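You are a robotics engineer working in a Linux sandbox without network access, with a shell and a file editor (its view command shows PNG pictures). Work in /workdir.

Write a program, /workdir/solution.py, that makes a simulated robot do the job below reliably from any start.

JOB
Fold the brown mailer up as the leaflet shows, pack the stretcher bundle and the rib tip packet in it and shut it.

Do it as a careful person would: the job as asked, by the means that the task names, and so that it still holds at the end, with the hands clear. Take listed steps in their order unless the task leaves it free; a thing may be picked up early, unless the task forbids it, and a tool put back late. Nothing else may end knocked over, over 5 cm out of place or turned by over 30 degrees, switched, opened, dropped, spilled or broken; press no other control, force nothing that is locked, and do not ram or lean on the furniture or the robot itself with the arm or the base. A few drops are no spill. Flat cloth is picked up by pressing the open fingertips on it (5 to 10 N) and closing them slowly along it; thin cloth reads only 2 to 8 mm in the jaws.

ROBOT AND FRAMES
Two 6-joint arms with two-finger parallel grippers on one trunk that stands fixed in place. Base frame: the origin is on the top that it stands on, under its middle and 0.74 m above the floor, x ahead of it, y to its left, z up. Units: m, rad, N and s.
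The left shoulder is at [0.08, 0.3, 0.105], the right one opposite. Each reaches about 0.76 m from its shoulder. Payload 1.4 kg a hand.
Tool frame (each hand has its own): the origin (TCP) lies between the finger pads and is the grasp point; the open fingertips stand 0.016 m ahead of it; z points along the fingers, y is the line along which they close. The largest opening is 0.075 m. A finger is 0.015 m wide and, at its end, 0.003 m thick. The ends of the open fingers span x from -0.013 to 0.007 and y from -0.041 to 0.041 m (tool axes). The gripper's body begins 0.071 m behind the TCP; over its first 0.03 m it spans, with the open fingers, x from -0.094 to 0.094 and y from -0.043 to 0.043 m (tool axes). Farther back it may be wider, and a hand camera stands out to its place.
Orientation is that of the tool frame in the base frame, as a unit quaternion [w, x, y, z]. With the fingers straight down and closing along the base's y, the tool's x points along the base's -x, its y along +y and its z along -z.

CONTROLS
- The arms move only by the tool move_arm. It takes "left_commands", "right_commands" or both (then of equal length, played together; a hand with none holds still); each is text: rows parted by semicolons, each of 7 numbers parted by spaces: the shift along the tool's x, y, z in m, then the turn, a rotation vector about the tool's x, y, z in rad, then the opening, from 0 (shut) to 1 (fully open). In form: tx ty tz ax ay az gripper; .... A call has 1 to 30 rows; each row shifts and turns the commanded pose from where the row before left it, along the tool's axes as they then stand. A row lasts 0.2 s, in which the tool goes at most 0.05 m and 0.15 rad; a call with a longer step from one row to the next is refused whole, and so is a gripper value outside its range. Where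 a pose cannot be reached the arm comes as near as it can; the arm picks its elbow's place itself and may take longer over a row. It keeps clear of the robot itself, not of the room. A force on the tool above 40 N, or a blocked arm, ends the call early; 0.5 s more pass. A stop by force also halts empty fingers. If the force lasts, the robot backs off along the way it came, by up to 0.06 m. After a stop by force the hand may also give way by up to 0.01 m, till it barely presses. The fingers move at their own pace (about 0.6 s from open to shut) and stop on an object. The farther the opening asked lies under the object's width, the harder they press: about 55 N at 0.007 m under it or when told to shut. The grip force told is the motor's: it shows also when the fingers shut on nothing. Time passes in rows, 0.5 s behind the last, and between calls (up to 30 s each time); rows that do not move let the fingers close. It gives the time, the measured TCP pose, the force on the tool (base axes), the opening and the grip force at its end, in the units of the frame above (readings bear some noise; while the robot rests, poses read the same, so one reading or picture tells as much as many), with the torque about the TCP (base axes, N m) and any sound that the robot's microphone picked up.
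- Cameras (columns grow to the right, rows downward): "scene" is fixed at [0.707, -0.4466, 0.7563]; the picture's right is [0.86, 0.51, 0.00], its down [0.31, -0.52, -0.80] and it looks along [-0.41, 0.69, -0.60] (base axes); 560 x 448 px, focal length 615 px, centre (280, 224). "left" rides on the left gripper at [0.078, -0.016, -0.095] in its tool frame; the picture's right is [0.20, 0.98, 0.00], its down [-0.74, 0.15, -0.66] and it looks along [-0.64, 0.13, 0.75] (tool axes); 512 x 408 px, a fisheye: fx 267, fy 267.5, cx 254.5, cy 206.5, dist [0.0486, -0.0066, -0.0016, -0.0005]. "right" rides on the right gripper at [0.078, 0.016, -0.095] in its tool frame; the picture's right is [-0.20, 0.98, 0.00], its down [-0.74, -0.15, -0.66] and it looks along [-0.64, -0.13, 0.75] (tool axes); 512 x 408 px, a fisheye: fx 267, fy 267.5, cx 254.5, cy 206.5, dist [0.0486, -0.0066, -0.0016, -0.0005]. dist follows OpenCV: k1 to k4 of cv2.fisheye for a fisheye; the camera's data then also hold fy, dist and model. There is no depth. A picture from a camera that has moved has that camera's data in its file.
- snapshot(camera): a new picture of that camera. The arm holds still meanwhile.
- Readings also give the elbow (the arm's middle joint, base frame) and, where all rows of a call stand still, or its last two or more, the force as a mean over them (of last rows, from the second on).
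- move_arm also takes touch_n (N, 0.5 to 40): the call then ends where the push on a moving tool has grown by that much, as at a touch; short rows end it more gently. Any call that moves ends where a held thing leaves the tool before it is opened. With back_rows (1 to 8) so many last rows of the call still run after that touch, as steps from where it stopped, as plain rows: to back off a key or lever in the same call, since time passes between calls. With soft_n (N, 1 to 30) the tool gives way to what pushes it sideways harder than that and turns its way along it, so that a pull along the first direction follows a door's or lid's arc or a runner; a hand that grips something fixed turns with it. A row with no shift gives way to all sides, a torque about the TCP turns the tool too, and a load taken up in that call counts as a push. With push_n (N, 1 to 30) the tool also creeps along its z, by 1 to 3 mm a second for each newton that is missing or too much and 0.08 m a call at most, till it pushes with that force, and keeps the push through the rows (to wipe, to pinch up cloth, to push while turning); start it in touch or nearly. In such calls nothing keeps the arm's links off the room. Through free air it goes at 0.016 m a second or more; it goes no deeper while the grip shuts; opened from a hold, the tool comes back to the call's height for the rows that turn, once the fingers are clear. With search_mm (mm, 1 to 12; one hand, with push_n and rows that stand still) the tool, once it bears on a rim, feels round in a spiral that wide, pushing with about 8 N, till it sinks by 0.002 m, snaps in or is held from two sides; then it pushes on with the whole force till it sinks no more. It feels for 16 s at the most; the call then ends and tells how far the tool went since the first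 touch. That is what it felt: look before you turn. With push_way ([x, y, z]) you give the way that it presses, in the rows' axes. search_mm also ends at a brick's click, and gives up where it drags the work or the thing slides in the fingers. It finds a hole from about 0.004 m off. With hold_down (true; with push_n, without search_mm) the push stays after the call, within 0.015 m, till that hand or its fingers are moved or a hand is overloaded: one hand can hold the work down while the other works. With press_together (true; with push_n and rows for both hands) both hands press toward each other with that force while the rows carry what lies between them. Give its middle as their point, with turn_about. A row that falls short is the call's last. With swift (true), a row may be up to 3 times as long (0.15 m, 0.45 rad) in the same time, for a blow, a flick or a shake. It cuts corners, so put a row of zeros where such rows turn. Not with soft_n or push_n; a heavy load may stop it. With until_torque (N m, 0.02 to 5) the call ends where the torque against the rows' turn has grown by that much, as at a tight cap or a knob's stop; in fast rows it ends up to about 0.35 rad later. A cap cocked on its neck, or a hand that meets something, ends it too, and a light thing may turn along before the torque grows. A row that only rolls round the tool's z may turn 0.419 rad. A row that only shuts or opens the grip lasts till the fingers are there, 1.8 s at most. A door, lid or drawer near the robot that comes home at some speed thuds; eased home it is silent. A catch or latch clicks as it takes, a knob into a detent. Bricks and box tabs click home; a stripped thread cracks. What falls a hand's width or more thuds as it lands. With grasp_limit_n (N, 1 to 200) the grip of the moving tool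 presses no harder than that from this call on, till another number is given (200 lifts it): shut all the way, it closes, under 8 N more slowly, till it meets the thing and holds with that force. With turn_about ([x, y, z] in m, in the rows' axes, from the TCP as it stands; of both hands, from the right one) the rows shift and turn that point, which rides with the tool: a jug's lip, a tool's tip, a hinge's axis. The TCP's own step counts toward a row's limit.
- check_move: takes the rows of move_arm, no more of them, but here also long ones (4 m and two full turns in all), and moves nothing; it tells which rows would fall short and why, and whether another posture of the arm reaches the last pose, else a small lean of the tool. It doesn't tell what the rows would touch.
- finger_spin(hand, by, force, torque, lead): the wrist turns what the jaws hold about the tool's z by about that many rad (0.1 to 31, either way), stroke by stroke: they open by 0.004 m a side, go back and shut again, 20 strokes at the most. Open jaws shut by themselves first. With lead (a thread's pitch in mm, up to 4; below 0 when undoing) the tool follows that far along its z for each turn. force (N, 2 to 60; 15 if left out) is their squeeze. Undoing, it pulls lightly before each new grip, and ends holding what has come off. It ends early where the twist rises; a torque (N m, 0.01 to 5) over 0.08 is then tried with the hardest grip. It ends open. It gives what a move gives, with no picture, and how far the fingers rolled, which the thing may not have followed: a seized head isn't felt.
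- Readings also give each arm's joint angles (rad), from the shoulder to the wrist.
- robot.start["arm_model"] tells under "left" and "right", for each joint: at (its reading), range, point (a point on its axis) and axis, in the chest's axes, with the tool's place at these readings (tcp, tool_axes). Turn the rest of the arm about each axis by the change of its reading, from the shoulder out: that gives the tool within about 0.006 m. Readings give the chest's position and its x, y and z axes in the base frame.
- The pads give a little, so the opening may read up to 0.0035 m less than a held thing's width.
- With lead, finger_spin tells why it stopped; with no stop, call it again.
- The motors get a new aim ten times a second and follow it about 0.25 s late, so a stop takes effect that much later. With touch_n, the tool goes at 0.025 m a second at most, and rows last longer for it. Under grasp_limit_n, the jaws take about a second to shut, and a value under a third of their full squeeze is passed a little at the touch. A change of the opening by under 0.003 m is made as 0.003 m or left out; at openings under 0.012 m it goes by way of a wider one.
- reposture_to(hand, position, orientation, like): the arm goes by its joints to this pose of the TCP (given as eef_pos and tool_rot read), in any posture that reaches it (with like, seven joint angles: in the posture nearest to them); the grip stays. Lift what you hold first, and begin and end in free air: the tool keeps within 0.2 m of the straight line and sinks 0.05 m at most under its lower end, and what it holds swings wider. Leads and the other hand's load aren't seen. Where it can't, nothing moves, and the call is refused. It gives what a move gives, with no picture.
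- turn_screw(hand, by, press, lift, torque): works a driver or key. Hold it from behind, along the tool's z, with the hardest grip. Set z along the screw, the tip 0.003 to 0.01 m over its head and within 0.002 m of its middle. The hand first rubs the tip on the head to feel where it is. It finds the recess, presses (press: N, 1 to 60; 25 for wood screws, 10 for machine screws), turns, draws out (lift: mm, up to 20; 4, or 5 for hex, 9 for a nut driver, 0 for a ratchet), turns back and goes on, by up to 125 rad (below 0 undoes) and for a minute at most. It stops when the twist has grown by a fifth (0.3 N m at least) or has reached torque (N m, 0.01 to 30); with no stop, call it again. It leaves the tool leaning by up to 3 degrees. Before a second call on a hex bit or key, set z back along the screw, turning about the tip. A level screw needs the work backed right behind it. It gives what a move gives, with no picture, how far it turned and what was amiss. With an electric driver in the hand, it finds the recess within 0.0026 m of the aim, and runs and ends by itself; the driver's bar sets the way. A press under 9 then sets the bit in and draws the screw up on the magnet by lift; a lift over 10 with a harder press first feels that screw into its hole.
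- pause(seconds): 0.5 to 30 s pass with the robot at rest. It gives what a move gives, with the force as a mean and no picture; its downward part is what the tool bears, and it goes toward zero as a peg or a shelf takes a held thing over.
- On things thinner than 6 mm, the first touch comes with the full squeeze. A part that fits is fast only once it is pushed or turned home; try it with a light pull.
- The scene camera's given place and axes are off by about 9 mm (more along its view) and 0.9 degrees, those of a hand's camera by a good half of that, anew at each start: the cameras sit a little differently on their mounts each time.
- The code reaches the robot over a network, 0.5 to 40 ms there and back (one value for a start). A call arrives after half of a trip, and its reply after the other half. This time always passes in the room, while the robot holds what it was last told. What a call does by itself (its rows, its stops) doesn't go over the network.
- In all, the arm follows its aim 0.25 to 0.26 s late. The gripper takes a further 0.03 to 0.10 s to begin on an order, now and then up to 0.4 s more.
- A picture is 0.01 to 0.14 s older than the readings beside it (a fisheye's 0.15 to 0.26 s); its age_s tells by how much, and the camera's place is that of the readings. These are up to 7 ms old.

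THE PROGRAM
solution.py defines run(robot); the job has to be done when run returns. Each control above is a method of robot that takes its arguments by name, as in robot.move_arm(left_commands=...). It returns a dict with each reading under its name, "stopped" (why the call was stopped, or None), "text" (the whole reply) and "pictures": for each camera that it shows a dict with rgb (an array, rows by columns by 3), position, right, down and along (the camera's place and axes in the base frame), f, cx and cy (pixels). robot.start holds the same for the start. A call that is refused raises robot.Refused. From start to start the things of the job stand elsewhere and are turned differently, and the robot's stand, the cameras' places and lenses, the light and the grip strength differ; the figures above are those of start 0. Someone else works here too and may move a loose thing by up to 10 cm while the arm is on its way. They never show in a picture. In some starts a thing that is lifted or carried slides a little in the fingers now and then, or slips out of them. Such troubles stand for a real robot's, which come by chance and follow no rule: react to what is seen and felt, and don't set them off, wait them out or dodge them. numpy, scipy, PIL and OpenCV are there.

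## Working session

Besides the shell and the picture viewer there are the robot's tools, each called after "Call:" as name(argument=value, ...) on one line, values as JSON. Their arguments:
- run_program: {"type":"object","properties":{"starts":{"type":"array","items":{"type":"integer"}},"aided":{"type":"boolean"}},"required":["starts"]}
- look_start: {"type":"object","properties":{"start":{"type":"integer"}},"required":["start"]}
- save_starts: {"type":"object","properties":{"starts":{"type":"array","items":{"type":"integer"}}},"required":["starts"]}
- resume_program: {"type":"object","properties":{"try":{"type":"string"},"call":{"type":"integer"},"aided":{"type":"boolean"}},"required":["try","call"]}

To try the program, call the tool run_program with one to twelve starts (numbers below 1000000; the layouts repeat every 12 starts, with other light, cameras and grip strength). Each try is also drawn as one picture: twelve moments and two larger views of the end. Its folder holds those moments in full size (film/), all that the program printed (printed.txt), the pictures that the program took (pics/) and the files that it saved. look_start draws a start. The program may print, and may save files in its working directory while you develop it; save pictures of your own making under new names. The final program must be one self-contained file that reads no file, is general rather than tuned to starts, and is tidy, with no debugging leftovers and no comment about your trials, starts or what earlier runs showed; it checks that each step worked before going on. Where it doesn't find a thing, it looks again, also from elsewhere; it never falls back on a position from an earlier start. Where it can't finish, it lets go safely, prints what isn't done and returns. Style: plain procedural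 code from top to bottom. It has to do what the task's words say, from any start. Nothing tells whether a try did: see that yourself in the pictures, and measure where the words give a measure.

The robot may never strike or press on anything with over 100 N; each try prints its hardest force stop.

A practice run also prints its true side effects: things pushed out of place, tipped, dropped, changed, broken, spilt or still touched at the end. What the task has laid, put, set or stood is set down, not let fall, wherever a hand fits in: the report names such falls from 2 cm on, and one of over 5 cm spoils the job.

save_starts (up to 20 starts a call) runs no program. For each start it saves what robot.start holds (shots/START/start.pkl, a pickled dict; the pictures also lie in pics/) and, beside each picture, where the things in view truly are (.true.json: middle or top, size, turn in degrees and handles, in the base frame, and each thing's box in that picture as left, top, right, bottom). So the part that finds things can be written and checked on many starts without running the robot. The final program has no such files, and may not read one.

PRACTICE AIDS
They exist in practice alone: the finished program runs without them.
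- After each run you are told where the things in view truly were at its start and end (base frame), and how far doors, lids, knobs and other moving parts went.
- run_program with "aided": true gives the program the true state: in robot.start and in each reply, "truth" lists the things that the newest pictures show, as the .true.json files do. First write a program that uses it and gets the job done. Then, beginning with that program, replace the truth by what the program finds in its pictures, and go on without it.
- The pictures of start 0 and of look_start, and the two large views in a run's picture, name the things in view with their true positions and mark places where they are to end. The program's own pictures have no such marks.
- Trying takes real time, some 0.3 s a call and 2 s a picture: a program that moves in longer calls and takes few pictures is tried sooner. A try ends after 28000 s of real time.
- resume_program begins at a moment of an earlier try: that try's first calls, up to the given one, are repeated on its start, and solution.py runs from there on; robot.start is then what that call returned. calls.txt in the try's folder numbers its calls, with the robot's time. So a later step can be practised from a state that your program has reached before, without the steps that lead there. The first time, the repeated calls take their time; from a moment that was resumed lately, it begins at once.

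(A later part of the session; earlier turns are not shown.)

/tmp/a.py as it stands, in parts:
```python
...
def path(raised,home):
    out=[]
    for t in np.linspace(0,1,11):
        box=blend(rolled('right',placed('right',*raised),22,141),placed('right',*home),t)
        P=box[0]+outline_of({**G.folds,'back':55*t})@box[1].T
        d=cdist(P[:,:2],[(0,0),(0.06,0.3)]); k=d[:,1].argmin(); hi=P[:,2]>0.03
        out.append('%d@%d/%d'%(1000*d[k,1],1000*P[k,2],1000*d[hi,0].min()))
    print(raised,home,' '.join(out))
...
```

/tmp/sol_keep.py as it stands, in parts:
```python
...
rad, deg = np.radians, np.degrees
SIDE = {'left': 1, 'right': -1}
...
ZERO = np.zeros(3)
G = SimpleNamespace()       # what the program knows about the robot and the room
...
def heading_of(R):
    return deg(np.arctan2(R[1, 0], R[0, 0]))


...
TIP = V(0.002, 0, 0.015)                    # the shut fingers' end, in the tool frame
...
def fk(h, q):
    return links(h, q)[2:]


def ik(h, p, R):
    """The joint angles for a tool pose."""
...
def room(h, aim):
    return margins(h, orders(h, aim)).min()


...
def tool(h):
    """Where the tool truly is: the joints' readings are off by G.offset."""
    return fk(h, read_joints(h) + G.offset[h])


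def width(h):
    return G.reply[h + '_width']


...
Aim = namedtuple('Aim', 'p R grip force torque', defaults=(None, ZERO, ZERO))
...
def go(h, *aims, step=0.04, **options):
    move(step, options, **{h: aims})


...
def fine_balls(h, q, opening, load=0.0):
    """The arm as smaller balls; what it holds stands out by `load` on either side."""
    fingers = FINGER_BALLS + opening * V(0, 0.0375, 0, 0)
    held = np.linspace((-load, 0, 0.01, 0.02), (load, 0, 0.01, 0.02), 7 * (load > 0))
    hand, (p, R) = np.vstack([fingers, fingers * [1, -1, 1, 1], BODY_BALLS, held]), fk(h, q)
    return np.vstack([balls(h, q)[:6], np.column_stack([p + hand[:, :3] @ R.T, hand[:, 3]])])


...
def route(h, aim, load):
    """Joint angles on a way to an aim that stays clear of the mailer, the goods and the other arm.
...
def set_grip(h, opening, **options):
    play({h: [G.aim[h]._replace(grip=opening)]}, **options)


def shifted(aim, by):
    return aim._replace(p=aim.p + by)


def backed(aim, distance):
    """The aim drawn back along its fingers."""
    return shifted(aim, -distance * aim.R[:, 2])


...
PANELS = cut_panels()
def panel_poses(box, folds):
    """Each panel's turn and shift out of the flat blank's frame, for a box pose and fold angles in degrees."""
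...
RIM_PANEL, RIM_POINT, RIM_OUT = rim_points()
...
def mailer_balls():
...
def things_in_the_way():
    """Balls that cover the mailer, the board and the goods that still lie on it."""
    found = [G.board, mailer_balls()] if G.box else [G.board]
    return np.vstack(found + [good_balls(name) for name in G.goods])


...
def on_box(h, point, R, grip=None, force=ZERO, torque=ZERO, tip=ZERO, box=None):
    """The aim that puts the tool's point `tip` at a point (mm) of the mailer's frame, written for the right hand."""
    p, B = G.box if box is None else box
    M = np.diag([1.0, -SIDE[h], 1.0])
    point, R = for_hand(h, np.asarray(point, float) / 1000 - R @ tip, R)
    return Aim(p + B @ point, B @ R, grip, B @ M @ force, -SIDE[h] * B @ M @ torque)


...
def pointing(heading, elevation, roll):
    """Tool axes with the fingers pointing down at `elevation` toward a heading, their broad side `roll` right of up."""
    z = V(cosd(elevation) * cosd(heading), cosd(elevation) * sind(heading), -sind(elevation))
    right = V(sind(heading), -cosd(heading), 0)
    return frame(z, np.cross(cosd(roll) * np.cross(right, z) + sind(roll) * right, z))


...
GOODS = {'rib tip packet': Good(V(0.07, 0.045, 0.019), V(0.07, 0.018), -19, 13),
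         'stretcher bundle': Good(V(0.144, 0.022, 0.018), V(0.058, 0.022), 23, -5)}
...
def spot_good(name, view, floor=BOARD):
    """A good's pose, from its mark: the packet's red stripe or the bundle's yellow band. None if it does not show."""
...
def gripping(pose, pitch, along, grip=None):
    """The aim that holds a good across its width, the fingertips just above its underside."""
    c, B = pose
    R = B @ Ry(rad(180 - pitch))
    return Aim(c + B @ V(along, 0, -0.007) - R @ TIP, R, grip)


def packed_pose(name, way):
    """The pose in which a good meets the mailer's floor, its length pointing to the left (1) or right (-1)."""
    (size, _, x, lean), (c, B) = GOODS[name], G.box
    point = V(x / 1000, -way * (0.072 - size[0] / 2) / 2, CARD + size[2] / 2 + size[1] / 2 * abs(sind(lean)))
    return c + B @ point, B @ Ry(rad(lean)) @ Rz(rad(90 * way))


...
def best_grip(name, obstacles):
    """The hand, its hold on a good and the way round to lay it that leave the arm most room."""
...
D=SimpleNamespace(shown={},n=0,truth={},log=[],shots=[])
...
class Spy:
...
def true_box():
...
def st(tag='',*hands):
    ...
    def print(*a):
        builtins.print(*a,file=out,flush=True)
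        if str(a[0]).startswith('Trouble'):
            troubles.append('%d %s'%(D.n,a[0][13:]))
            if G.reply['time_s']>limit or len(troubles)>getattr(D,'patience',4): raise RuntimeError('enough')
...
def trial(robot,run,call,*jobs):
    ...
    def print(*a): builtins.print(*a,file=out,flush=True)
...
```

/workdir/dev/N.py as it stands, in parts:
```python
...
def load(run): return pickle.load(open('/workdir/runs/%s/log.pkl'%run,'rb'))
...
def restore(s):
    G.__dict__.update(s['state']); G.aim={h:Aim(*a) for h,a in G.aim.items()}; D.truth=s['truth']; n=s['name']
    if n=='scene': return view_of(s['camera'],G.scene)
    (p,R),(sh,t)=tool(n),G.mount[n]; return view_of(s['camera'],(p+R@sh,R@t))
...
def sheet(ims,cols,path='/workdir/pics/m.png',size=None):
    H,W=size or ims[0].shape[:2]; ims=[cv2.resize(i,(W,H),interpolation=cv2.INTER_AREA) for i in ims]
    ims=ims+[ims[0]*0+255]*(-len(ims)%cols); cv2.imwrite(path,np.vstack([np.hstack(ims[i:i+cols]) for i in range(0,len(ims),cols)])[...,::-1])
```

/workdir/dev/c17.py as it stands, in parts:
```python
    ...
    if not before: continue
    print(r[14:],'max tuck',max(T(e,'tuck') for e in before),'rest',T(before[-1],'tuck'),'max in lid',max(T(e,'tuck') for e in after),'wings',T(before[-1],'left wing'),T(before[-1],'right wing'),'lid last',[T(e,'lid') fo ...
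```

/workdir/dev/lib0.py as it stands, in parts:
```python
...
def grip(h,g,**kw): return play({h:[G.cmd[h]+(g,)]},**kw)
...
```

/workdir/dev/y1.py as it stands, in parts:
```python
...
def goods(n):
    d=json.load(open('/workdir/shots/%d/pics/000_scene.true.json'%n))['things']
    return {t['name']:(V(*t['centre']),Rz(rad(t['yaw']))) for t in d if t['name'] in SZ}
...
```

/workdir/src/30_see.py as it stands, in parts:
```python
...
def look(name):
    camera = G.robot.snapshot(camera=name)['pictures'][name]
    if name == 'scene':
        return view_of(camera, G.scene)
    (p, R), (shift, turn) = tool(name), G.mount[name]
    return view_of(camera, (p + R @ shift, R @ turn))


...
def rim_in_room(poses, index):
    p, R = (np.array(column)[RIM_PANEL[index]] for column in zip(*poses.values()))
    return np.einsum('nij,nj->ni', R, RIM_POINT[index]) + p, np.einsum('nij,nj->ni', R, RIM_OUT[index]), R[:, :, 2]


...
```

```bash
cd /workdir && cat dev/x3.py | head -30; awk '/== 8 /,/== 9 /' runs/091_start65/log.txt | cut -c1-190 | head -60; for s in 61 85 82 106 118; do grep -h "Hold(\|tight\|  ! " runs/091_start$s/log.txt | cut -c1-150; done
cat > dev/x2.py <<'E'
def v1():
    for c in ('scene','right'): look(c)
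    for g in (0.9,0):
        set_grip('right',g); st('g','right')
    set_grip('right',0.9); go('right',backed(G.aim['right'],0.006)); set_grip('right',0); st('6 back','right'); look('right')
def run(robot): trial(robot,'091_start70',290,v1)
E
dev/mk dev/x2.py
```

```text
def run(robot):
    G.robot=robot; G.reply=robot.start; h='left'
    p0,R0=V(0.2,0.16,0.16),downward(-45)
    x,y,z,w=Rotation.from_matrix(R0).as_quat().tolist()
    G.reply=robot.reposture_to(hand=h,position=p0.tolist(),orientation=[w,x,y,z])
    for real in (1.0,0.3):
      robot.move_arm(left_commands='0 0 0 0 0 0 %f'%real)
      for heading,lean,toward in ((0,0,0),(0,12,0),(180,12,180),(180,0,0)):
        for grip in (0.3,1.0):
            res=[]
            for x in (0.06,0.09):
              for y in (0.15,0.145,0.14,0.135,0.13,0.125,0.12):
                p,R=V(x,y,0.02),downward(heading+(-1 if heading==0 else 1),lean,toward)
                poses=[(V(.15,.11,.14),downward(-90)),(V(.12,.11,.14),R),(p+0.1*Z,R),(p,R)]
                rows=[];c,C=p0,R0
                for b,B in poses: rows.append(' '.join('%.6f'%v for v in [*C.T@(b-c),*turn_of(C.T@B),grip])); c,C=b,B
                t=robot.check_move(left_commands=';'.join(rows))['text']
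                m=re.search(r'row (\d): (\w+ \w+).*?short by ([\d.]+)',t); res.append('%s%s:%s'%(m[1],m[2][0],m[3][2:]) if m else 'ok')
            print(real,heading,lean,grip,' '.join(res))
277 == 8 the first good done t=667 box 231,-2,0 th -16 |fw=90? bw=89? l=-3? Lfe=90? Lbe=90? Low=90? Lwt=83? Liw=97? Rfe=90? Rbe=90 Row=90 Rwt=81 Riw=98
   place [0. 0. 0.] 0 0
stretcher bundle left Hold(pitch=10, along=0, gap=0.015) -1 [-11.5   5.2  -0. ]
283 down box 231,-2,0 th -16 | | l tip [-341  570   15] err [ 0  1 13] 1deg w51.5
   tight route left -17 [[44.0, 97.0, 219.0], [9.0, 103.0, 16.0]]
   289 L 43/55 m0.07 moved 6 err [0 1 0] 0.6  dq [-0.2 -0.3 -0.2  0.2  0.1  0.4]
291 laid box 231,-2,0 th -16 | | l tip [27 -1 12] err [ 5 -1  9] 1deg w21.7
   297 S 378/434 m0.07 moved 6 err [2 6 0] 1.2 
reach [0.06  0.104 0.021] [0.036 0.031 0.012]
Trouble with the second good: the stretcher bundle is nowhere to be seen.
331 FAILED box 231,-2,0 th -16 |fw=90? bw=89? l=-3? Lfe=90? Lbe=90? Low=90? Lwt=83? Liw=97? Rfe=90? Rbe=90 Row=90 Rwt=81 Riw=98 | l tip [-216  520  116] err [ 1 -3  1] 0deg w75.0 | r tip [ 1
   334 S 371/431 m0.07 moved 0 err [2 6 0] 1.3 
   place [-20.  30.   0.] -5 -37
   338 L 173/229 m0.04 moved 1 err [2 5 0] 0.9  dq [-0.   0.1  0.1  0.1  0.2  0.1]
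339 before pinch box 231,-2,0 th -16 | | l tip [58 42 40] err [ 2 -1  7] 1deg w38.0
   342 S 247/278 m0.08 moved 17 err [1 5 0] 1.2 
   347 S 340/392 m0.07 moved 2 err [1 5 0] 0.9 
stretcher bundle left Hold(pitch=5, along=-0.015, gap=0.015) -1 [1.9 4.3 4. ]
388 down box 222,9,0 th -10 | | l tip [ 3 35 21] err [ 5  0 19] 2deg w52.0
   394 S 329/424 m0.06 moved 10 err [-5  7  0] -3.8 
reach [0.069 0.088 0.021] [0.04  0.016 0.012]
stretcher bundle right Hold(pitch=10, along=0, gap=0.015) 1 [-1.   2.2  4. ]
399 down box 221,9,0 th -9 |fw=91 Liw=96 Riw=98 | r tip [40 20 11] err [7 3 9] 2deg w52.0
   404 R NOT FOUND 27/33 m0.08 17/23 m0.09 15/20 m0.46
   405 S 217/293 m0.04 moved 161 err [ -32 -117  -82] -6.4 
Trouble with the second good: the mailer is not where it should be.
405 FAILED box 180,-12,82 th -13 pitch -6 roll -1 |fw=90 bw=90 l=-3? Lfe=90 Lbe=90 Low=90 Lwt=84 Liw=96 Rfe=90 Rbe=90 Row=90 Rwt=82 Riw=98 | l tip [-230  656  111] err [-2  1 -4] 1deg w52.0 
   414 S 379/402 m0.04 moved 152 err [0 6 0] 0.6 
   place [-20. -30.   0.] 19 -130
   417 L 202/278 m0.01 moved 5 err [-2  1  0] -0.6  dq [-0.2 -0.   0.1 -0.4  0.1 -0. ]
418 before pinch box 212,3,0 th 6 |l=-2 | l tip [56 42 36] err [ 1 -1  4] 1deg w38.0
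   421 S 146/188 m0.07 moved 9 err [0 5 0] 1.1 
   425 S 363/398 m0.04 moved 0 err [1 6 0] 1.0 
stretcher bundle left Hold(pitch=10, along=0, gap=0.015) -1 [-0.6 -2.6  4. ]
432 down box 216,-28,0 th 3 | | l tip [42 11  8] err [ 1 -1  6] 1deg w52.0
   437 L 43/64 m0.13 moved 13 err [ 44   4 -80] 0.7  dq [ 0.5  0.3  0.3  0.4 -1.5  1.1]
439 laid box 217,-36,6 th 2 pitch -5 roll -0 | | l tip [23  2 15] err [-5  1 12] 1deg w20.3
   445 S 367/395 m0.05 moved 17 err [1 6 0] 0.9 
reach [0.046 0.087 0.021] [0.033 0.015 0.012]
445 == 9 the second good done t=986 box 215,-35,0 th 2 |fw=91? bw=90? Lfe=90? Lbe=90? Low=90? Lwt=84? Liw=96? Rfe=90 Rbe=90 Row=90 Rwt=82 Riw=97
  ! 179 heard click, click
  ! 234 heard click, click
rib tip packet right Hold(pitch=20, along=0, gap=0.015) 1 [-4.8  5.5 -0.5]
stretcher bundle left Hold(pitch=10, along=0, gap=0.011) -1 [ 1.8  3.5 -0. ]
  ! 191 heard click, click
  ! 246 heard click, click
rib tip packet left Hold(pitch=10, along=0, gap=0.015) -1 [-1.2 -4.2 -0.5]
stretcher bundle left Hold(pitch=10, along=0, gap=0.011) -1 [-0.5  4.8 -0. ]
  ! 299 left hand out of reach, approached as far as the arm can row 4 (row 4: the arm would meet the robot's body; short by 0.005 m and 0.0 rad)
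  ! 300 left hand out of reach, approached as far as the arm can row 1 (row 1: the arm would meet the robot's body; short by 0.015 m and 0.017 rad)
  ! 301 left hand out of reach, approached as far as the arm can row 1 (row 1: the arm would meet the robot's body; short by 0.003 m and 0.017 rad)
  ! 302 left hand out of reach, approached as far as the arm can row 1 (row 1: the arm would meet the robot's body; short by 0.003 m and 0.017 rad)
  ! 165 heard click, click
  ! 218 heard click, click
rib tip packet left Hold(pitch=20, along=0, gap=0.015) -1 [-0.4 -1.  -0.5]
stretcher bundle left Hold(pitch=10, along=0, gap=0.015) -1 [-1.4 -0.9 -0. ]
  ! 165 heard click, click
  ! 219 heard click, click
rib tip packet left Hold(pitch=20, along=0, gap=0.015) -1 [-0.  -0.4 -0.5]
stretcher bundle left Hold(pitch=10, along=0, gap=0.015) -1 [-3.2 -1.9 -0. ]
  ! 162 heard click, click
  ! 211 stopped stopped in row 1 (right hand): the held thing left the tool; the commanded pose is now the measured one
  ! 218 heard click, click
rib tip packet left Hold(pitch=20, along=0, gap=0.015) -1 [ 0.3 -0.1 -0.5]
stretcher bundle left Hold(pitch=10, along=0, gap=0.015) -1 [-3.   1.4 -0. ]
```

Call:
resume_program(try="091_start70", call=290, aided=true)

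```text
start 70: the program ran to its end; ended at 686 s after 8 calls; force stops 1, the hardest at 40 N; side effects: spares box left dust is still touched; picture: runs/092_start70/film.png
truly, at the start (base frame, m): brown mailer middle [0.238, -0.134, 0.002], turned 110.0 degrees; stretcher bundle middle [0.125, 0.153, 0.018], turned -172.0 degrees; brown mailer inside top [0.234, -0.135, 0.003], turned 110.0 degrees; rib tip packet middle [0.267, 0.168, 0.019], turned 99.0 degrees; brown mailer left front ear middle [0.359, -0.219, 0.002], turned to -0.0 degrees (shut 90.0, open 0.0); brown mailer left inner wall middle [0.307, -0.323, 0.002], turned to 0.0 degrees (shut 90.0, open 0.0); brown mailer left wall top middle [0.295, -0.291, 0.002], turned to 0.0 degrees (shut 90.0, open 0.0); brown mailer left outer wall middle [0.283, -0.258, 0.002], turned to -0.0 degrees (shut 90.0, open 0.0); brown mailer left back ear middle [0.201, -0.276, 0.002], turned to 0.0 degrees (shut 90.0, open 0.0); brown mailer front wall middle [0.318, -0.104, 0.002], turned to 0.0 degrees (shut 90.0, open 0.0); goods board middle [0.17, 0.158, 0.005], turned 96.0 degrees; brown mailer back wall middle [0.157, -0.163, 0.002], turned to -0.0 degrees (shut 90.0, open 0.0); brown mailer left lid wing middle [0.117, -0.298, 0.002], turned to 0.0 degrees (shut 90.0, open 0.0); brown mailer right front ear middle [0.275, 0.009, 0.002], turned to -0.0 degrees (shut 90.0, open 0.0); brown mailer lid middle [0.079, -0.192, 0.002], turned to -0.0 degrees (shut 90.0, open 0.0); brown mailer right outer wall middle [0.192, -0.009, 0.002], turned to -0.0 degrees (shut 90.0, open 0.0)
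truly, at the end (base frame, m): brown mailer middle [0.271, -0.01, 0.002], turned 102.0 degrees; stretcher bundle middle [0.294, -0.002, 0.012], turned 102.0 degrees; brown mailer inside top [0.267, -0.011, 0.004], turned 102.0 degrees; rib tip packet middle [0.246, 0.001, 0.014], turned 101.0 degrees; brown mailer left lid wing middle [0.247, -0.13, 0.118], turned to 2.7 degrees (shut 90.0, open 0.0); brown mailer lid middle [0.223, -0.02, 0.118], turned to 3.2 degrees (shut 90.0, open 0.0); brown mailer left wall top middle [0.292, -0.105, 0.066], turned to 84.5 degrees (shut 90.0, open 0.0); brown mailer tuck flap middle [0.228, -0.019, 0.198], turned to -0.7 degrees (shut 90.0, open 0.0); brown mailer back wall middle [0.218, -0.021, 0.035], turned to 90.2 degrees (shut 90.0, open 0.0); brown mailer left inner wall middle [0.29, -0.102, 0.035], turned to 94.9 degrees (shut 90.0, open 0.0); brown mailer left outer wall middle [0.292, -0.109, 0.034], turned to 89.6 degrees (shut 90.0, open 0.0); brown mailer front wall middle [0.324, 0.001, 0.033], turned to 90.7 degrees (shut 90.0, open 0.0); red rosette middle [0.115, 0.575, 0.021], turned 90.0 degrees; brown mailer right lid wing middle [0.2, 0.09, 0.118], turned to -0.4 degrees (shut 90.0, open 0.0); brown mailer right wall top middle [0.252, 0.086, 0.066], turned to 82.1 degrees (shut 90.0, open 0.0); brown mailer right inner wall middle [0.252, 0.082, 0.035], turned to 97.2 degrees (shut 90.0, open 0.0)
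truly, parts that move: brown mailer left front ear turns from 90 (shut) to 0 (open) degrees: -0 at the start, -27.5 to 172 on the way, 89.5 at the end; brown mailer left inner wall turns from 90 (shut) to 0 (open) degrees: 0 at the start, 0 to 107.7 on the way, 94.9 at the end; brown mailer left wall top turns from 90 (shut) to 0 (open) degrees: 0 at the start, 0 to 99.5 on the way, 84.5 at the end; brown mailer left outer wall turns from 90 (shut) to 0 (open) degrees: -0 at the start, -0.7 to 90.4 on the way, 89.6 at the end; brown mailer left back ear turns from 90 (shut) to 0 (open) degrees: 0 at the start, -4.2 to 172 on the way, 89.5 at the end; brown mailer front wall turns from 90 (shut) to 0 (open) degrees: 0 at the start, -2.6 to 147.8 on the way, 90.7 at the end; brown mailer back wall turns from 90 (shut) to 0 (open) degrees: -0 at the start, -0.4 to 143.7 on the way, 90.2 at the end; brown mailer left lid wing turns from 90 (shut) to 0 (open) degrees: 0 at the start, -0.1 to 2.7 on the way, 2.7 at the end
```

```bash
cd /workdir && cat runs/092_start70/log.txt | cut -c1-200; cat > dev/c18.py <<'E'
import sys; sys.path.insert(0,'/workdir/dev')
from N import *
L=load('092_start70')
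ims=[s['camera']['rgb'] for s in L['shots']]
ims[0]=cv2.resize(ims[0][130:354,120:400],(560,448),interpolation=cv2.INTER_CUBIC)
sheet(ims,3,size=(448,560))
E
python3 dev/c18.py
```

```text
293 g box 282,-11,0 th 12 |fw=91 bw=90 Lfe=90? Lbe=90? Low=90? Lwt=82 Liw=97 Rfe=90? Rbe=90? Row=90 Rwt=84 Riw=95 | r tip [-52 -61 117] err [0 0 0] 0deg w67.7
294 g box 282,-11,0 th 12 |l=3 Rlw=2 | r tip [-51 -60 117] err [2 0 0] 0deg w33.7
297 6 back box 279,-12,0 th 12 | | r tip [-53 -64 118] err [-1  2 -3] 0deg w33.7
```

View /workdir/pics/m.png

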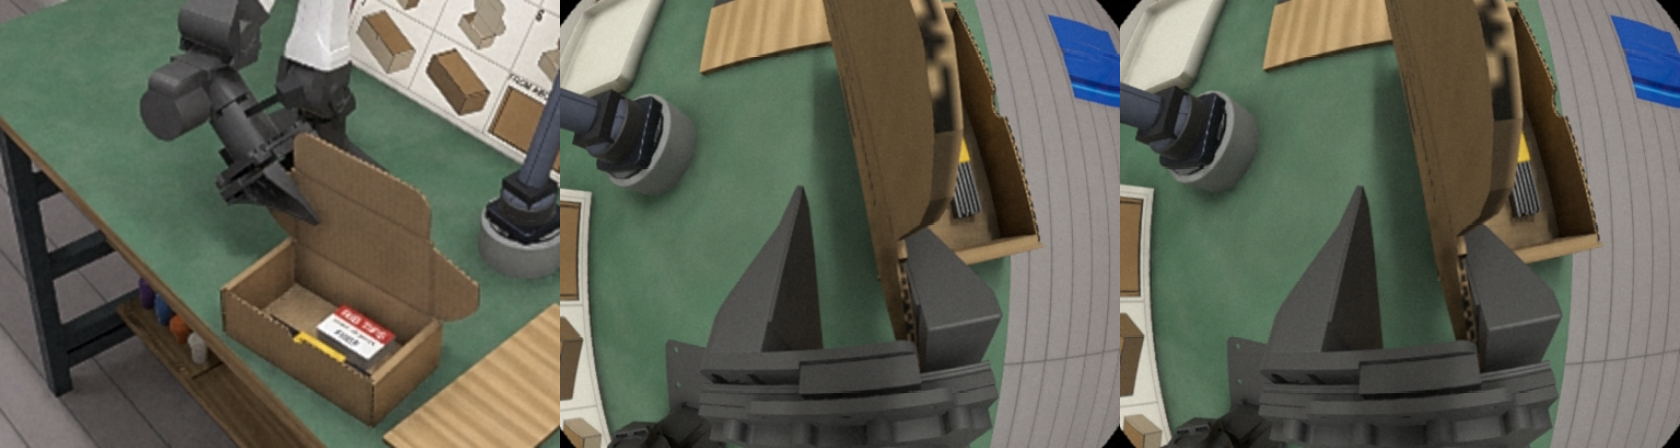

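```bash
cd /workdir && cat > dev/c18.py <<'E'
import sys; sys.path.insert(0,'/workdir/dev')
from N import *
L=load('091_start65')
S=[s for s in L['shots'] if 278<=s['n']<=302]
for s in S:
    t=s['truth'].get('stretcher bundle'); D.truth=s['truth']; G.dbg_shift=0; c,B=true_box()
    print(s['n'],s['name'],t['n'],(1000*B.T@(np.array(t['centre'])-c)).round(),t['yaw']-heading_of(B),t['tilt'])
sheet([s['camera']['rgb'] for s in S if s['n'] in (280,289,294,295,297)],3,size=(408,510))
print((1000*PANELS['right wing'].outline).round().tolist())
G.box=(ZERO,np.eye(3)); folds=dict.fromkeys(PANELS,0); folds['back']=90
pts=rim_in_room(panel_poses(G.box,folds),RIM_PANEL==list(PANELS).index('right wing'))[0]
for y,z,e in ((-62,116,42),(-70,116,42),(-62,126,42),(-68,124,42),(-70,128,42)):
    a=on_box('right',(-54,y,z),pointing(90,e,180),tip=TIP); q=1000*(pts-a.p)@a.R
    k=q[:,2].argmin(); print(y,z,e,q[k].round(),[q[np.abs(q[:,0]-x)<4,2].min().round() for x in (-40,-20,0,10)])
E
python3 dev/c18.py
```

```text
278 scene 278 [-340.  566.   18.] 93.0 0
280 left 280 [-340.  566.   18.] 93.0 0
289 left 289 [ 10.  90. 111.] -90.0 5
295 left 295 [21. 49. 49.] -91.0 32
297 scene 297 [21. 49. 49.] -91.0 32
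300 left 300 [21. 49. 49.] -91.0 32
[[-198.0, -145.0], [-164.0, -145.0], [-146.0, -138.0], [-132.0, -125.0], [-123.0, -108.0], [-120.0, -89.0], [-218.0, -89.0]]
-62 116 42 [-30.  -0. -65.] [np.float64(-62.0), np.float64(-61.0), np.float64(-51.0), np.float64(-45.0)]
-70 116 42 [-24.  -0. -59.] [np.float64(-51.0), np.float64(-57.0), np.float64(-48.0), np.float64(-42.0)]
-62 126 42 [-37.  -0. -59.] [np.float64(-59.0), np.float64(-51.0), np.float64(-41.0), np.float64(-35.0)]
-68 124 42 [-32.  -0. -56.] [np.float64(-52.0), np.float64(-50.0), np.float64(-40.0), np.float64(-34.0)]
-70 128 42 [-33.  -0. -51.] [np.float64(-51.0), np.float64(-45.0), np.float64(-35.0), np.float64(-29.0)]
```

View /workdir/pics/m.png

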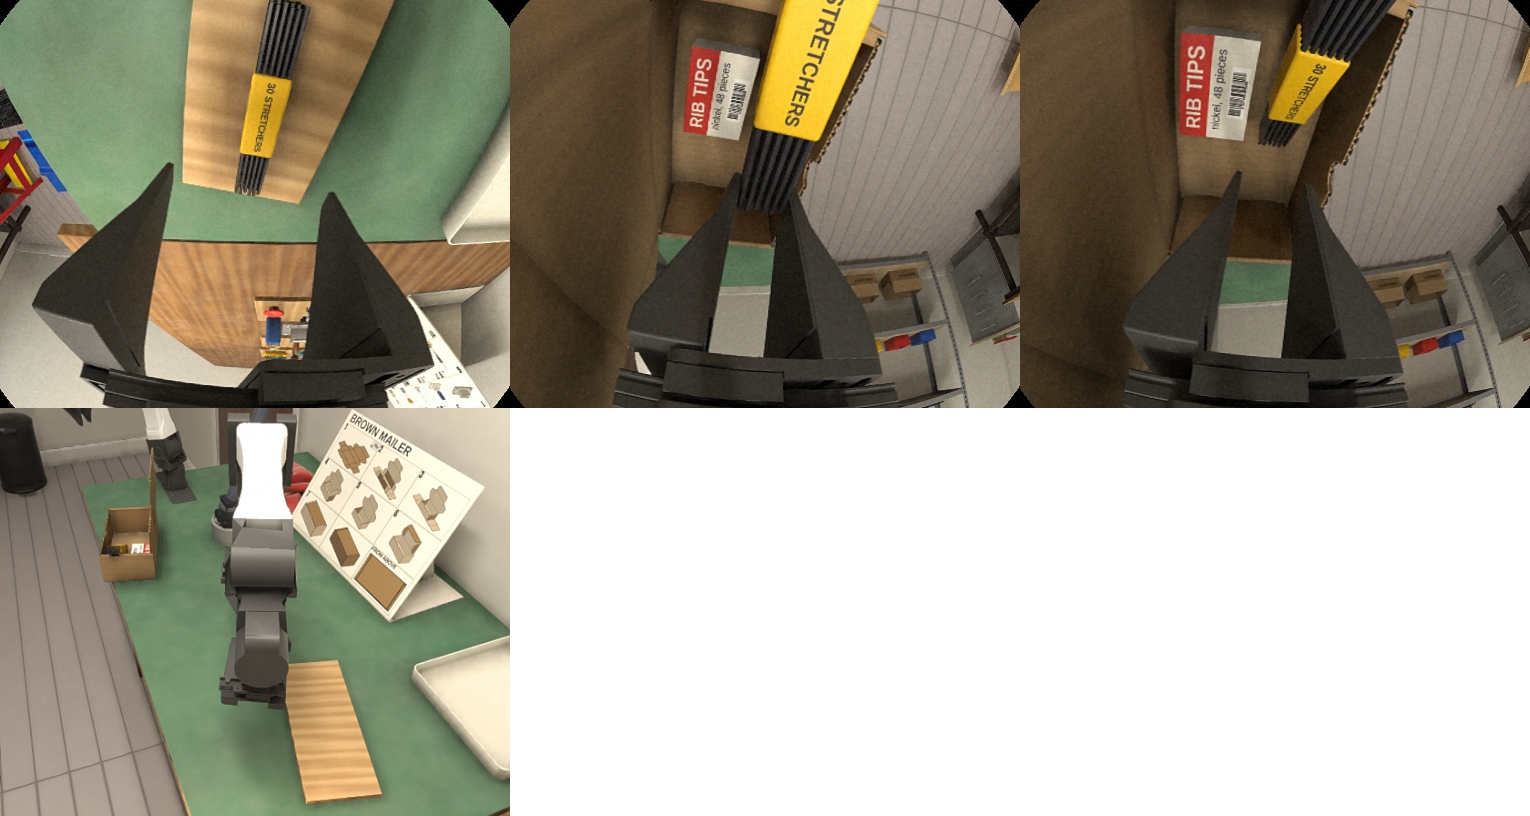

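```bash
cd /workdir && sed -n '/^def mailer_balls/,/^def placed/p' src/20_box.py; cat > dev/c20.py <<'E'
"""goods in the hand at the look over the mailer"""
import sys; sys.path.insert(0,'/workdir/dev')
from N import *
import os
ims=[]
for d in sorted(glob.glob('/workdir/runs/087_*')+glob.glob('/workdir/runs/088_*')+glob.glob('/workdir/runs/091_*')):
    run=os.path.basename(d); L=load(run); out=[]
    for s in L['shots']:
        h=s['name']
        if h in SIDE and s['obs'] and 'good' in s['tag'] and 0.015<s['state']['reply'][h+'_width']<0.05 and s['state']['grip'][h]==0:
            v=restore(s); p,R=tool(h); name='stretcher bundle' if width(h)<0.03 else 'rib tip packet'; t=s['truth'][name]
            if t['n']!=s['n']: out.append('%d unseen'%s['n']); continue
            rel=1000*R.T@(np.array(t['centre'])+G.dbg_shift-p)
            f=spot_good(name,v,(p+R@TIP)[2]-0.003)
            out.append('%d%s %s t%d %s'%(s['n'],name[0],rel[[0,2]].round().astype(int),t['tilt'],(1000*R.T@(f[0]-p))[0].round() if f else None))
            if name[0]=='s' and len(ims)<4 or name[0]=='r' and 4<=len(ims)<8: ims.append(s['camera']['rgb'])
    print(run[:3]+run[9:],' | '.join(out))
sheet(ims,4,size=(306,384))
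E
python3 dev/c20.py
```

```text
def mailer_balls():
    found = []
    for name, (p, R) in panel_poses(G.box, G.folds).items():
        outline = PANELS[name].outline
        x, y = (np.linspace(a + 0.003, b - 0.003, 2 + int((b - a) / 0.015)) for a, b in zip(outline.min(0), outline.max(0)))
        grid = np.stack(np.meshgrid(x, y, CARD / 2), -1).reshape(-1, 3)
        grid = grid[inside(outline, grid)]
        found.append(np.column_stack([p + grid @ R.T, np.full(len(grid), 0.005)]))
    return np.vstack(found)


def good_balls(name):
    (c, B), size = G.goods[name], GOODS[name].size
    return np.array([(*(c + t * size[0] * B[:, 0]), 0.6 * size[1]) for t in np.linspace(-0.45, 0.45, 7)])


def things_in_the_way():
    """Balls that cover the mailer, the board and the goods that still lie on it."""
    found = [G.board, mailer_balls()] if G.box else [G.board]
    return np.vstack(found + [good_balls(name) for name in G.goods])


def placed(h, x, y, heading):
087168 
087169 
087170 
087171 
087172 
087173 
087174 
087175 
087176 
087177 
087178 
087179 
088169 265r [4 6] t13 0.0 | 343s [-4 13] t5 3.0
088178 251r [-3 11] t13 -5.0 | 269s [0 7] t6 None
08860 251r [ 0 10] t11 4.0 | 271s [6 7] t5 7.0
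08861 268r [3 7] t12 4.0 | 293r [ 0 21] t12 None | 328r [ 1 25] t12 None
08864 268r [-2 13] t13 5.0 | 288s [2 7] t5 3.0
08865 269r [2 6] t14 7.0 | 289s [-3 11] t5 4.0
08869 262r [-4  9] t13 -2.0 | 282s [-5  7] t4 -4.0
08870 243r [ 2 12] t13 1.0 | 261s [2 7] t6 4.0
08873 280r [7 7] t12 5.0 | 326s [ 7 16] t4 14.0
08882 251r [-1  8] t13 -6.0 | 269s [0 6] t6 2.0
08885 267r [0 9] t12 2.0 | 321s [3 6] t5 5.0
08894 251r [2 7] t13 -2.0 | 281s [1 8] t6 3.0
091100 265r [-3  9] t12 2.0 | 286s [-1  8] t5 -1.0
091101 274r [4 7] t13 None | 296s [3 7] t5 4.0
091105 273r [1 8] t13 6.0 | 294s [0 7] t5 2.0
091106 246r [ 1 10] t13 -2.0 | 265s [0 8] t5 2.0
091109 
091118 245r [0 7] t13 -4.0 | 276s [-2  7] t5 2.0
09161 261r [2 8] t12 4.0 | 291s [3 6] t5 4.0
09165 268r [4 5] t14 7.0 | 289s [65 -4] t5 60.0 | 404s [ 0 14] t85 3.0 | 437s [ 3 12] t85 6.0
09170 248r [1 8] t12 -3.0 | 267s [1 8] t6 7.0
09182 246r [2 7] t13 -3.0 | 265s [0 6] t6 None
09185 273r [5 7] t12 0.0 | 305s [3 6] t6 4.0
09197 275r [2 7] t12 2.0 | 332s [-1  7] t5 3.0
```

View /workdir/pics/m.png

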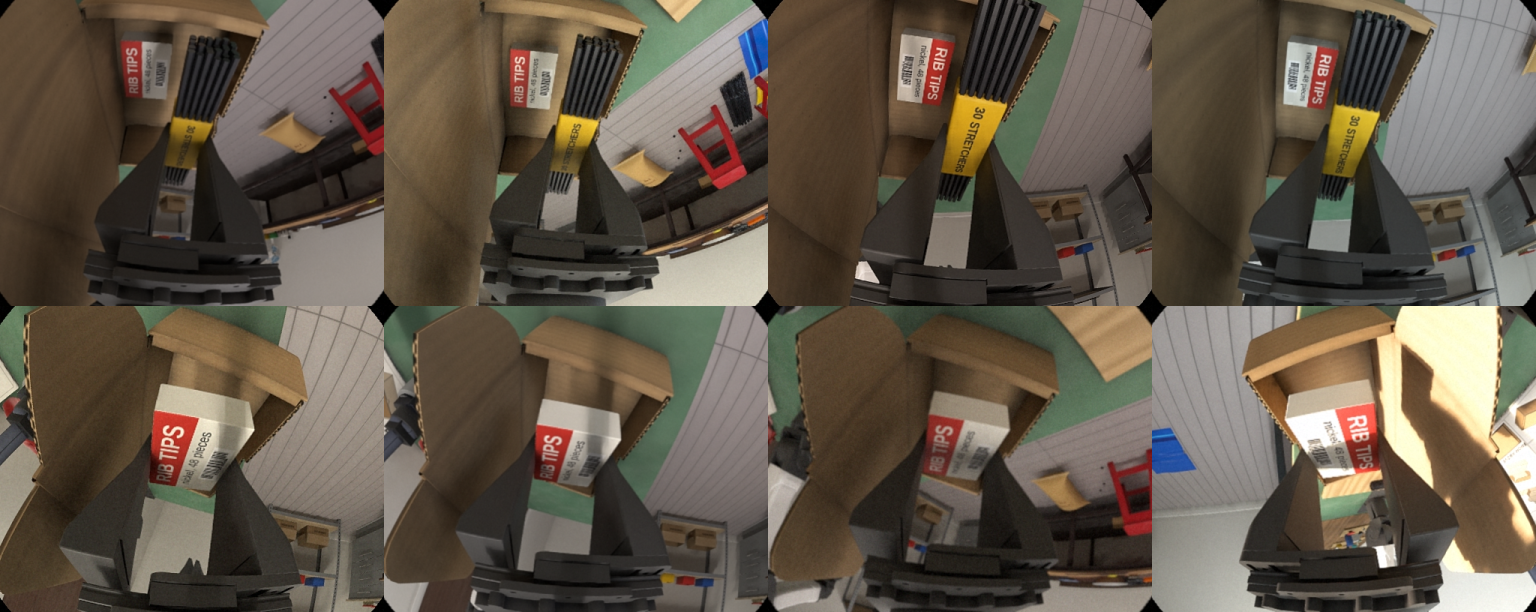

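```bash
cd /workdir && cat > dev/c21.py <<'E'
"""the carrying route, replayed"""
import sys,time; sys.path.insert(0,'/workdir/dev')
from N import *
def carry(run,n,name='stretcher bundle'):
    L=load(run); s=[s for s in L['shots'] if s['n']<=n][-1]; v=restore(s); G.goods[name]=spot_good(name,v) or G.goods[name]
    h,pose,hold,way=best_grip(name,mailer_balls()); G.grip[h]=0
    G.aim[h]=shifted(gripping(pose,hold),0.085*Z); return h,name,pose,hold,way
if __name__=='__main__':
  for run,n in (('091_start97',326),('091_start65',282),('091_start61',287)):
    h,name,pose,hold,way=carry(run,n); load_=GOODS[name].size[0]/2+abs(hold.along)
    print(run,h,hold,way,'box',G.box[0].round(3),heading_of(G.box[1]).round(),'edge',round(G.edge,3),'good',pose[0].round(3),heading_of(pose[1]).round())
    aim=backed(gripping(packed_pose(name,way),hold),0.1); t=time.time()
    way_=route(h,aim,load_); print(time.time()-t)
    ob=things_in_the_way()
    for q in [ik(h,G.aim[h].p,G.aim[h].R)]+way_[::1+len(way_)//9]+way_[-1:]:
        p,R=fk(h,q); arm=fine_balls(h,q,0,load_); d=cdist(arm[:,:3],ob[:,:3])-arm[:,3:]-ob[:,3]; i,j=np.unravel_index(d.argmin(),d.shape)
        print('  ',deg(q).round(),(1000*p).round(),'gap',round(1000*d.min()),'ball',i,'at',(1000*G.box[1].T@(ob[j,:3]-G.box[0])).round(),'room',round(1000*room(h,Aim(p,R))))
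E
python3 dev/c21.py
```

```text
091_start97 left Hold(pitch=12, along=-0.03, gap=0.015) -1 box [ 0.265 -0.019 -0.   ] 10.0 edge 0.295 good [0.05  0.156 0.018] 3.0
   tight route left -16 [[43.0, -1.0, 251.0], [10.0, 115.0, 0.0]]
4.036867618560791
   [103. -27. 127.  83. 102. 106.] [ 19. 155. 111.] gap 43 ball 39 at [-246.  218.   18.] room -1
   [102. -27. 126.  83. 101. 103.] [ 19. 152. 116.] gap 48 ball 39 at [-246.  218.   18.] room 3
   [ 97. -28. 120.  81.  99.  87.] [ 22. 134. 145.] gap 37 ball 34 at [-59. 142. 136.] room 4
   [ 92. -28. 114.  80.  96.  71.] [ 31. 120. 176.] gap 45 ball 34 at [-59. 130. 149.] room 13
   [ 86. -28. 108.  78.  94.  54.] [ 50. 104. 208.] gap 31 ball 34 at [-61.  83. 211.] room 13
   [ 76. -25. 100.  73.  94.  37.] [100.  76. 243.] gap 33 ball 35 at [-62.  70. 224.] room 24
   [ 66. -22.  92.  69.  94.  20.] [161.  61. 283.] gap 35 ball 37 at [-62.  70. 224.] room 23
   [ 56. -19.  84.  64.  93.   3.] [229.  62. 326.] gap 37 ball 40 at [-61.  83. 211.] room 39
   [ 53.  -6.  86.  63.  92. -12.] [271.  40. 253.] gap 45 ball 40 at [-59. 130. 149.] room 88
   [ 55.  11.  93.  63.  89. -26.] [270.  34. 118.] gap 10 ball 39 at [20. 98. 65.] room 115
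   [ 55.  11.  93.  63.  89. -26.] [270.  34. 118.] gap 10 ball 39 at [20. 98. 65.] room 115
091_start65 left Hold(pitch=10, along=0, gap=0.015) -1 box [ 0.233  0.004 -0.   ] -15.0 edge 0.292 good [0.049 0.642 0.018] 78.0
   tight route left -14 [[38.0, 102.0, 218.0], [9.0, 103.0, 16.0]]
3.845060348510742
   [-91.  15.  89.  66.  88. -13.] [ 49. 641. 111.] gap 38 ball 40 at [-338.  505.   18.] room 102
   [-86.  15.  91.  67.  87. -15.] [ 82. 628. 105.] gap 41 ball 40 at [-338.  505.   18.] room 97
   [-63.  15.  97.  72.  85. -20.] [188. 549.  87.] gap 73 ball 40 at [-283.  453.    4.] room 73
   [-40.  15. 103.  78.  82. -26.] [238. 446.  78.] gap 111 ball 40 at [-283.  390.    4.] room 50
   [-17.  14. 109.  83.  80. -32.] [236. 348.  76.] gap 138 ball 40 at [-283.  390.    4.] room 27
   [  5.   9. 112.  85.  82. -35.] [222. 286.  89.] gap 87 ball 34 at [-58. 142. 110.] room 17
   [ 28.  -4. 110.  82.  91. -32.] [235. 237. 128.] gap 34 ball 34 at [-58. 142. 110.] room 29
   [ 49.   1. 100.  73.  91. -38.] [255. 119. 139.] gap 7 ball 26 at [-61.  83. 211.] room 69
   [ 59.  12.  92.  65.  86. -45.] [251.  18. 119.] gap 9 ball 40 at [20. 97. 65.] room 103
091_start61 left Hold(pitch=10, along=0, gap=0.007) -1 box [ 0.255 -0.028 -0.   ] 10.0 edge 0.298 good [0.056 0.15  0.018] 1.0
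3.9417905807495117
   [ 86. -28. 127.  80. 100.  87.] [ 55. 150. 111.] gap 38 ball 40 at [-231.  218.   18.] room 11
   [ 81. -27. 128.  78.  99.  83.] [ 67. 146. 109.] gap 34 ball 34 at [-58. 142. 110.] room 14
   [ 64. -26. 129.  72.  95.  71.] [108. 142. 101.] gap 25 ball 34 at [-58. 142. 110.] room 24
   [ 47. -25. 130.  66.  91.  59.] [153. 150.  94.] gap 25 ball 17 at [-59. 142. 136.] room 33
   [ 34. -20. 128.  68.  90.  48.] [181. 179.  92.] gap 29 ball 40 at [-103.  199.   18.] room 32
   [ 34.  -9. 118.  75.  91.  35.] [193. 183. 106.] gap 54 ball 26 at [-59. 142. 136.] room 24
   [ 42.  -0. 107.  73.  91.  18.] [225. 139. 116.] gap 29 ball 38 at [-58. 142. 110.] room 41
   [49.  8. 96. 71. 91.  1.] [250.  83. 120.] gap 19 ball 40 at [-58. 142. 110.] room 78
   [ 57.  17.  85.  68.  91. -16.] [264.  17. 120.] gap 12 ball 40 at [ 7. 98. 65.] room 91
   [ 59.  20.  81.  67.  91. -22.] [266.  -8. 119.] gap 9 ball 40 at [20. 97. 65.] room 94
```

```bash
cd /workdir && grep -h "tight route" runs/08[78]_*/log.txt runs/091_*/log.txt | awk '{print $4}' | sort -n | tr '\n' ' '; echo; sed -n '/^FINGER_RIM/,/^def softened/p' src/30_see.py; ls shots | tr '\n' ' '; ls shots/5 shots/5/pics; cat runs/091_start109/pics/000_scene.json | head -c 600
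```

```text
-36 -19 -18 -17 -17 -17 -16 -14 -13 -11 
FINGER_RIM = np.array([(7, 15, -33), (7, 6.6, -14), (7, 3.7, 1), (7, 2.4, 9), (6, 1.9, 14.5), (5, 1.2, 15.9),
                       (4, 0.3, 15.6), (-4, 0, 15.3), (-9.5, 0, 11), (-13, 0, 6.8), (-21, 0, -3), (-30, 0, -15.5)]) / 1000


def find_mount(h, camera):
    """Where a hand's camera sits in its tool frame, from the outline of the open fingers."""
    view = view_of(camera)
    p, R = read_pose(h)
    p0, R0 = view.p, view.R = R.T @ (view.p - p), R.T @ view.R
    light = view.rgb.max(2) + 15
    points, ahead, sides = [], [], []
    for s in (-1, 1):
        rim = FINGER_RIM * [1, s, 1] + [0, s * width(h) / 2, 0]
        for a, b in zip(rim[:-1], rim[1:]):
            n = int(np.clip(np.linalg.norm(b - a) / 0.003, 2, 5))
            points += [a + (b - a) * (i + 0.5) / n for i in range(n)]
            ahead += [1e-4 * unit(b - a)] * n
            sides += [[s]] * n
    points = np.array(points)
    out = unit(project(view, points + ahead) - project(view, points))[:, ::-1] * [-1, 1] * sides
    grid = np.arange(-0.012, 0.0121, 0.001)
    shifts = np.stack(np.meshgrid(grid, grid, 1.5 * grid[::3]), -1).reshape(-1, 3) @ R0.T
    pixels = project(view, points - shifts[:, None])
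    contrast = np.log((sample(light, pixels + 2 * out) + 1) / (sample(light, pixels - 2 * out) + 1))
    change = np.r_[shifts[np.clip(contrast, -0.1, 0.35).mean(1).argmax()], ZERO]

    def seen(change):
        view.p, view.R = p0 + change[:3], turned(change[3:]) @ R0
        return project(view, points)

    for span in (4, 3, 2, 2):
        pixels, steps = seen(change), np.arange(-span - 1, span + 1.01, 0.25)
        profile = sample(light, pixels[:, None] + steps[:, None] * out[:, None])
        rise = profile[:, 8:] - profile[:, :-8]
        edge, clear = pixels + steps[4:-4][rise.argmax(1), None] * out, rise.max(1) > 8
        change = least_squares(lambda c: np.r_[softened(((seen(c) - edge) * out).sum(1)[clear], 0.7),
                                               c[:3] / 0.005, c[3:] / 0.003], change, x_scale=0.001).x
    seen(change)
    return view.p, view.R


def softened(errors, scale):
0 1 10 100 101 102 103 104 105 106 107 108 109 11 110 111 112 113 114 115 116 117 118 119 120 121 122 123 124 125 126 127 128 129 130 131 132 133 134 135 136 137 138 139 140 141 142 143 145 147 151 154 2 24 25 26 27 28 29 3 30 31 32 33 34 35 36 37 38 39 4 40 41 42 43 48 49 5 50 51 52 53 54 55 56 57 58 59 6 7 8 9 shots/5:
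pics
start.pkl

shots/5/pics:
000_left.json
000_left.png
000_left.true.json
000_right.json
000_right.png
000_right.true.json
000_scene.json
000_scene.png
000_scene.true.json
{"position": [1.021, 0.9035, 1.1523], "right": [-0.7642, 0.645, 0.0], "down": [0.391, 0.4633, -0.7953], "along": [-0.5129, -0.6078, -0.6063], "f": 615.4, "cx": 280.0, "cy": 224.0, "age_s": 0.05}
```

Call:
save_starts(starts=[109])

```text
shots/109: start.pkl, pics/000_scene.true.json, pics/000_right.true.json, pics/000_left.true.json
```

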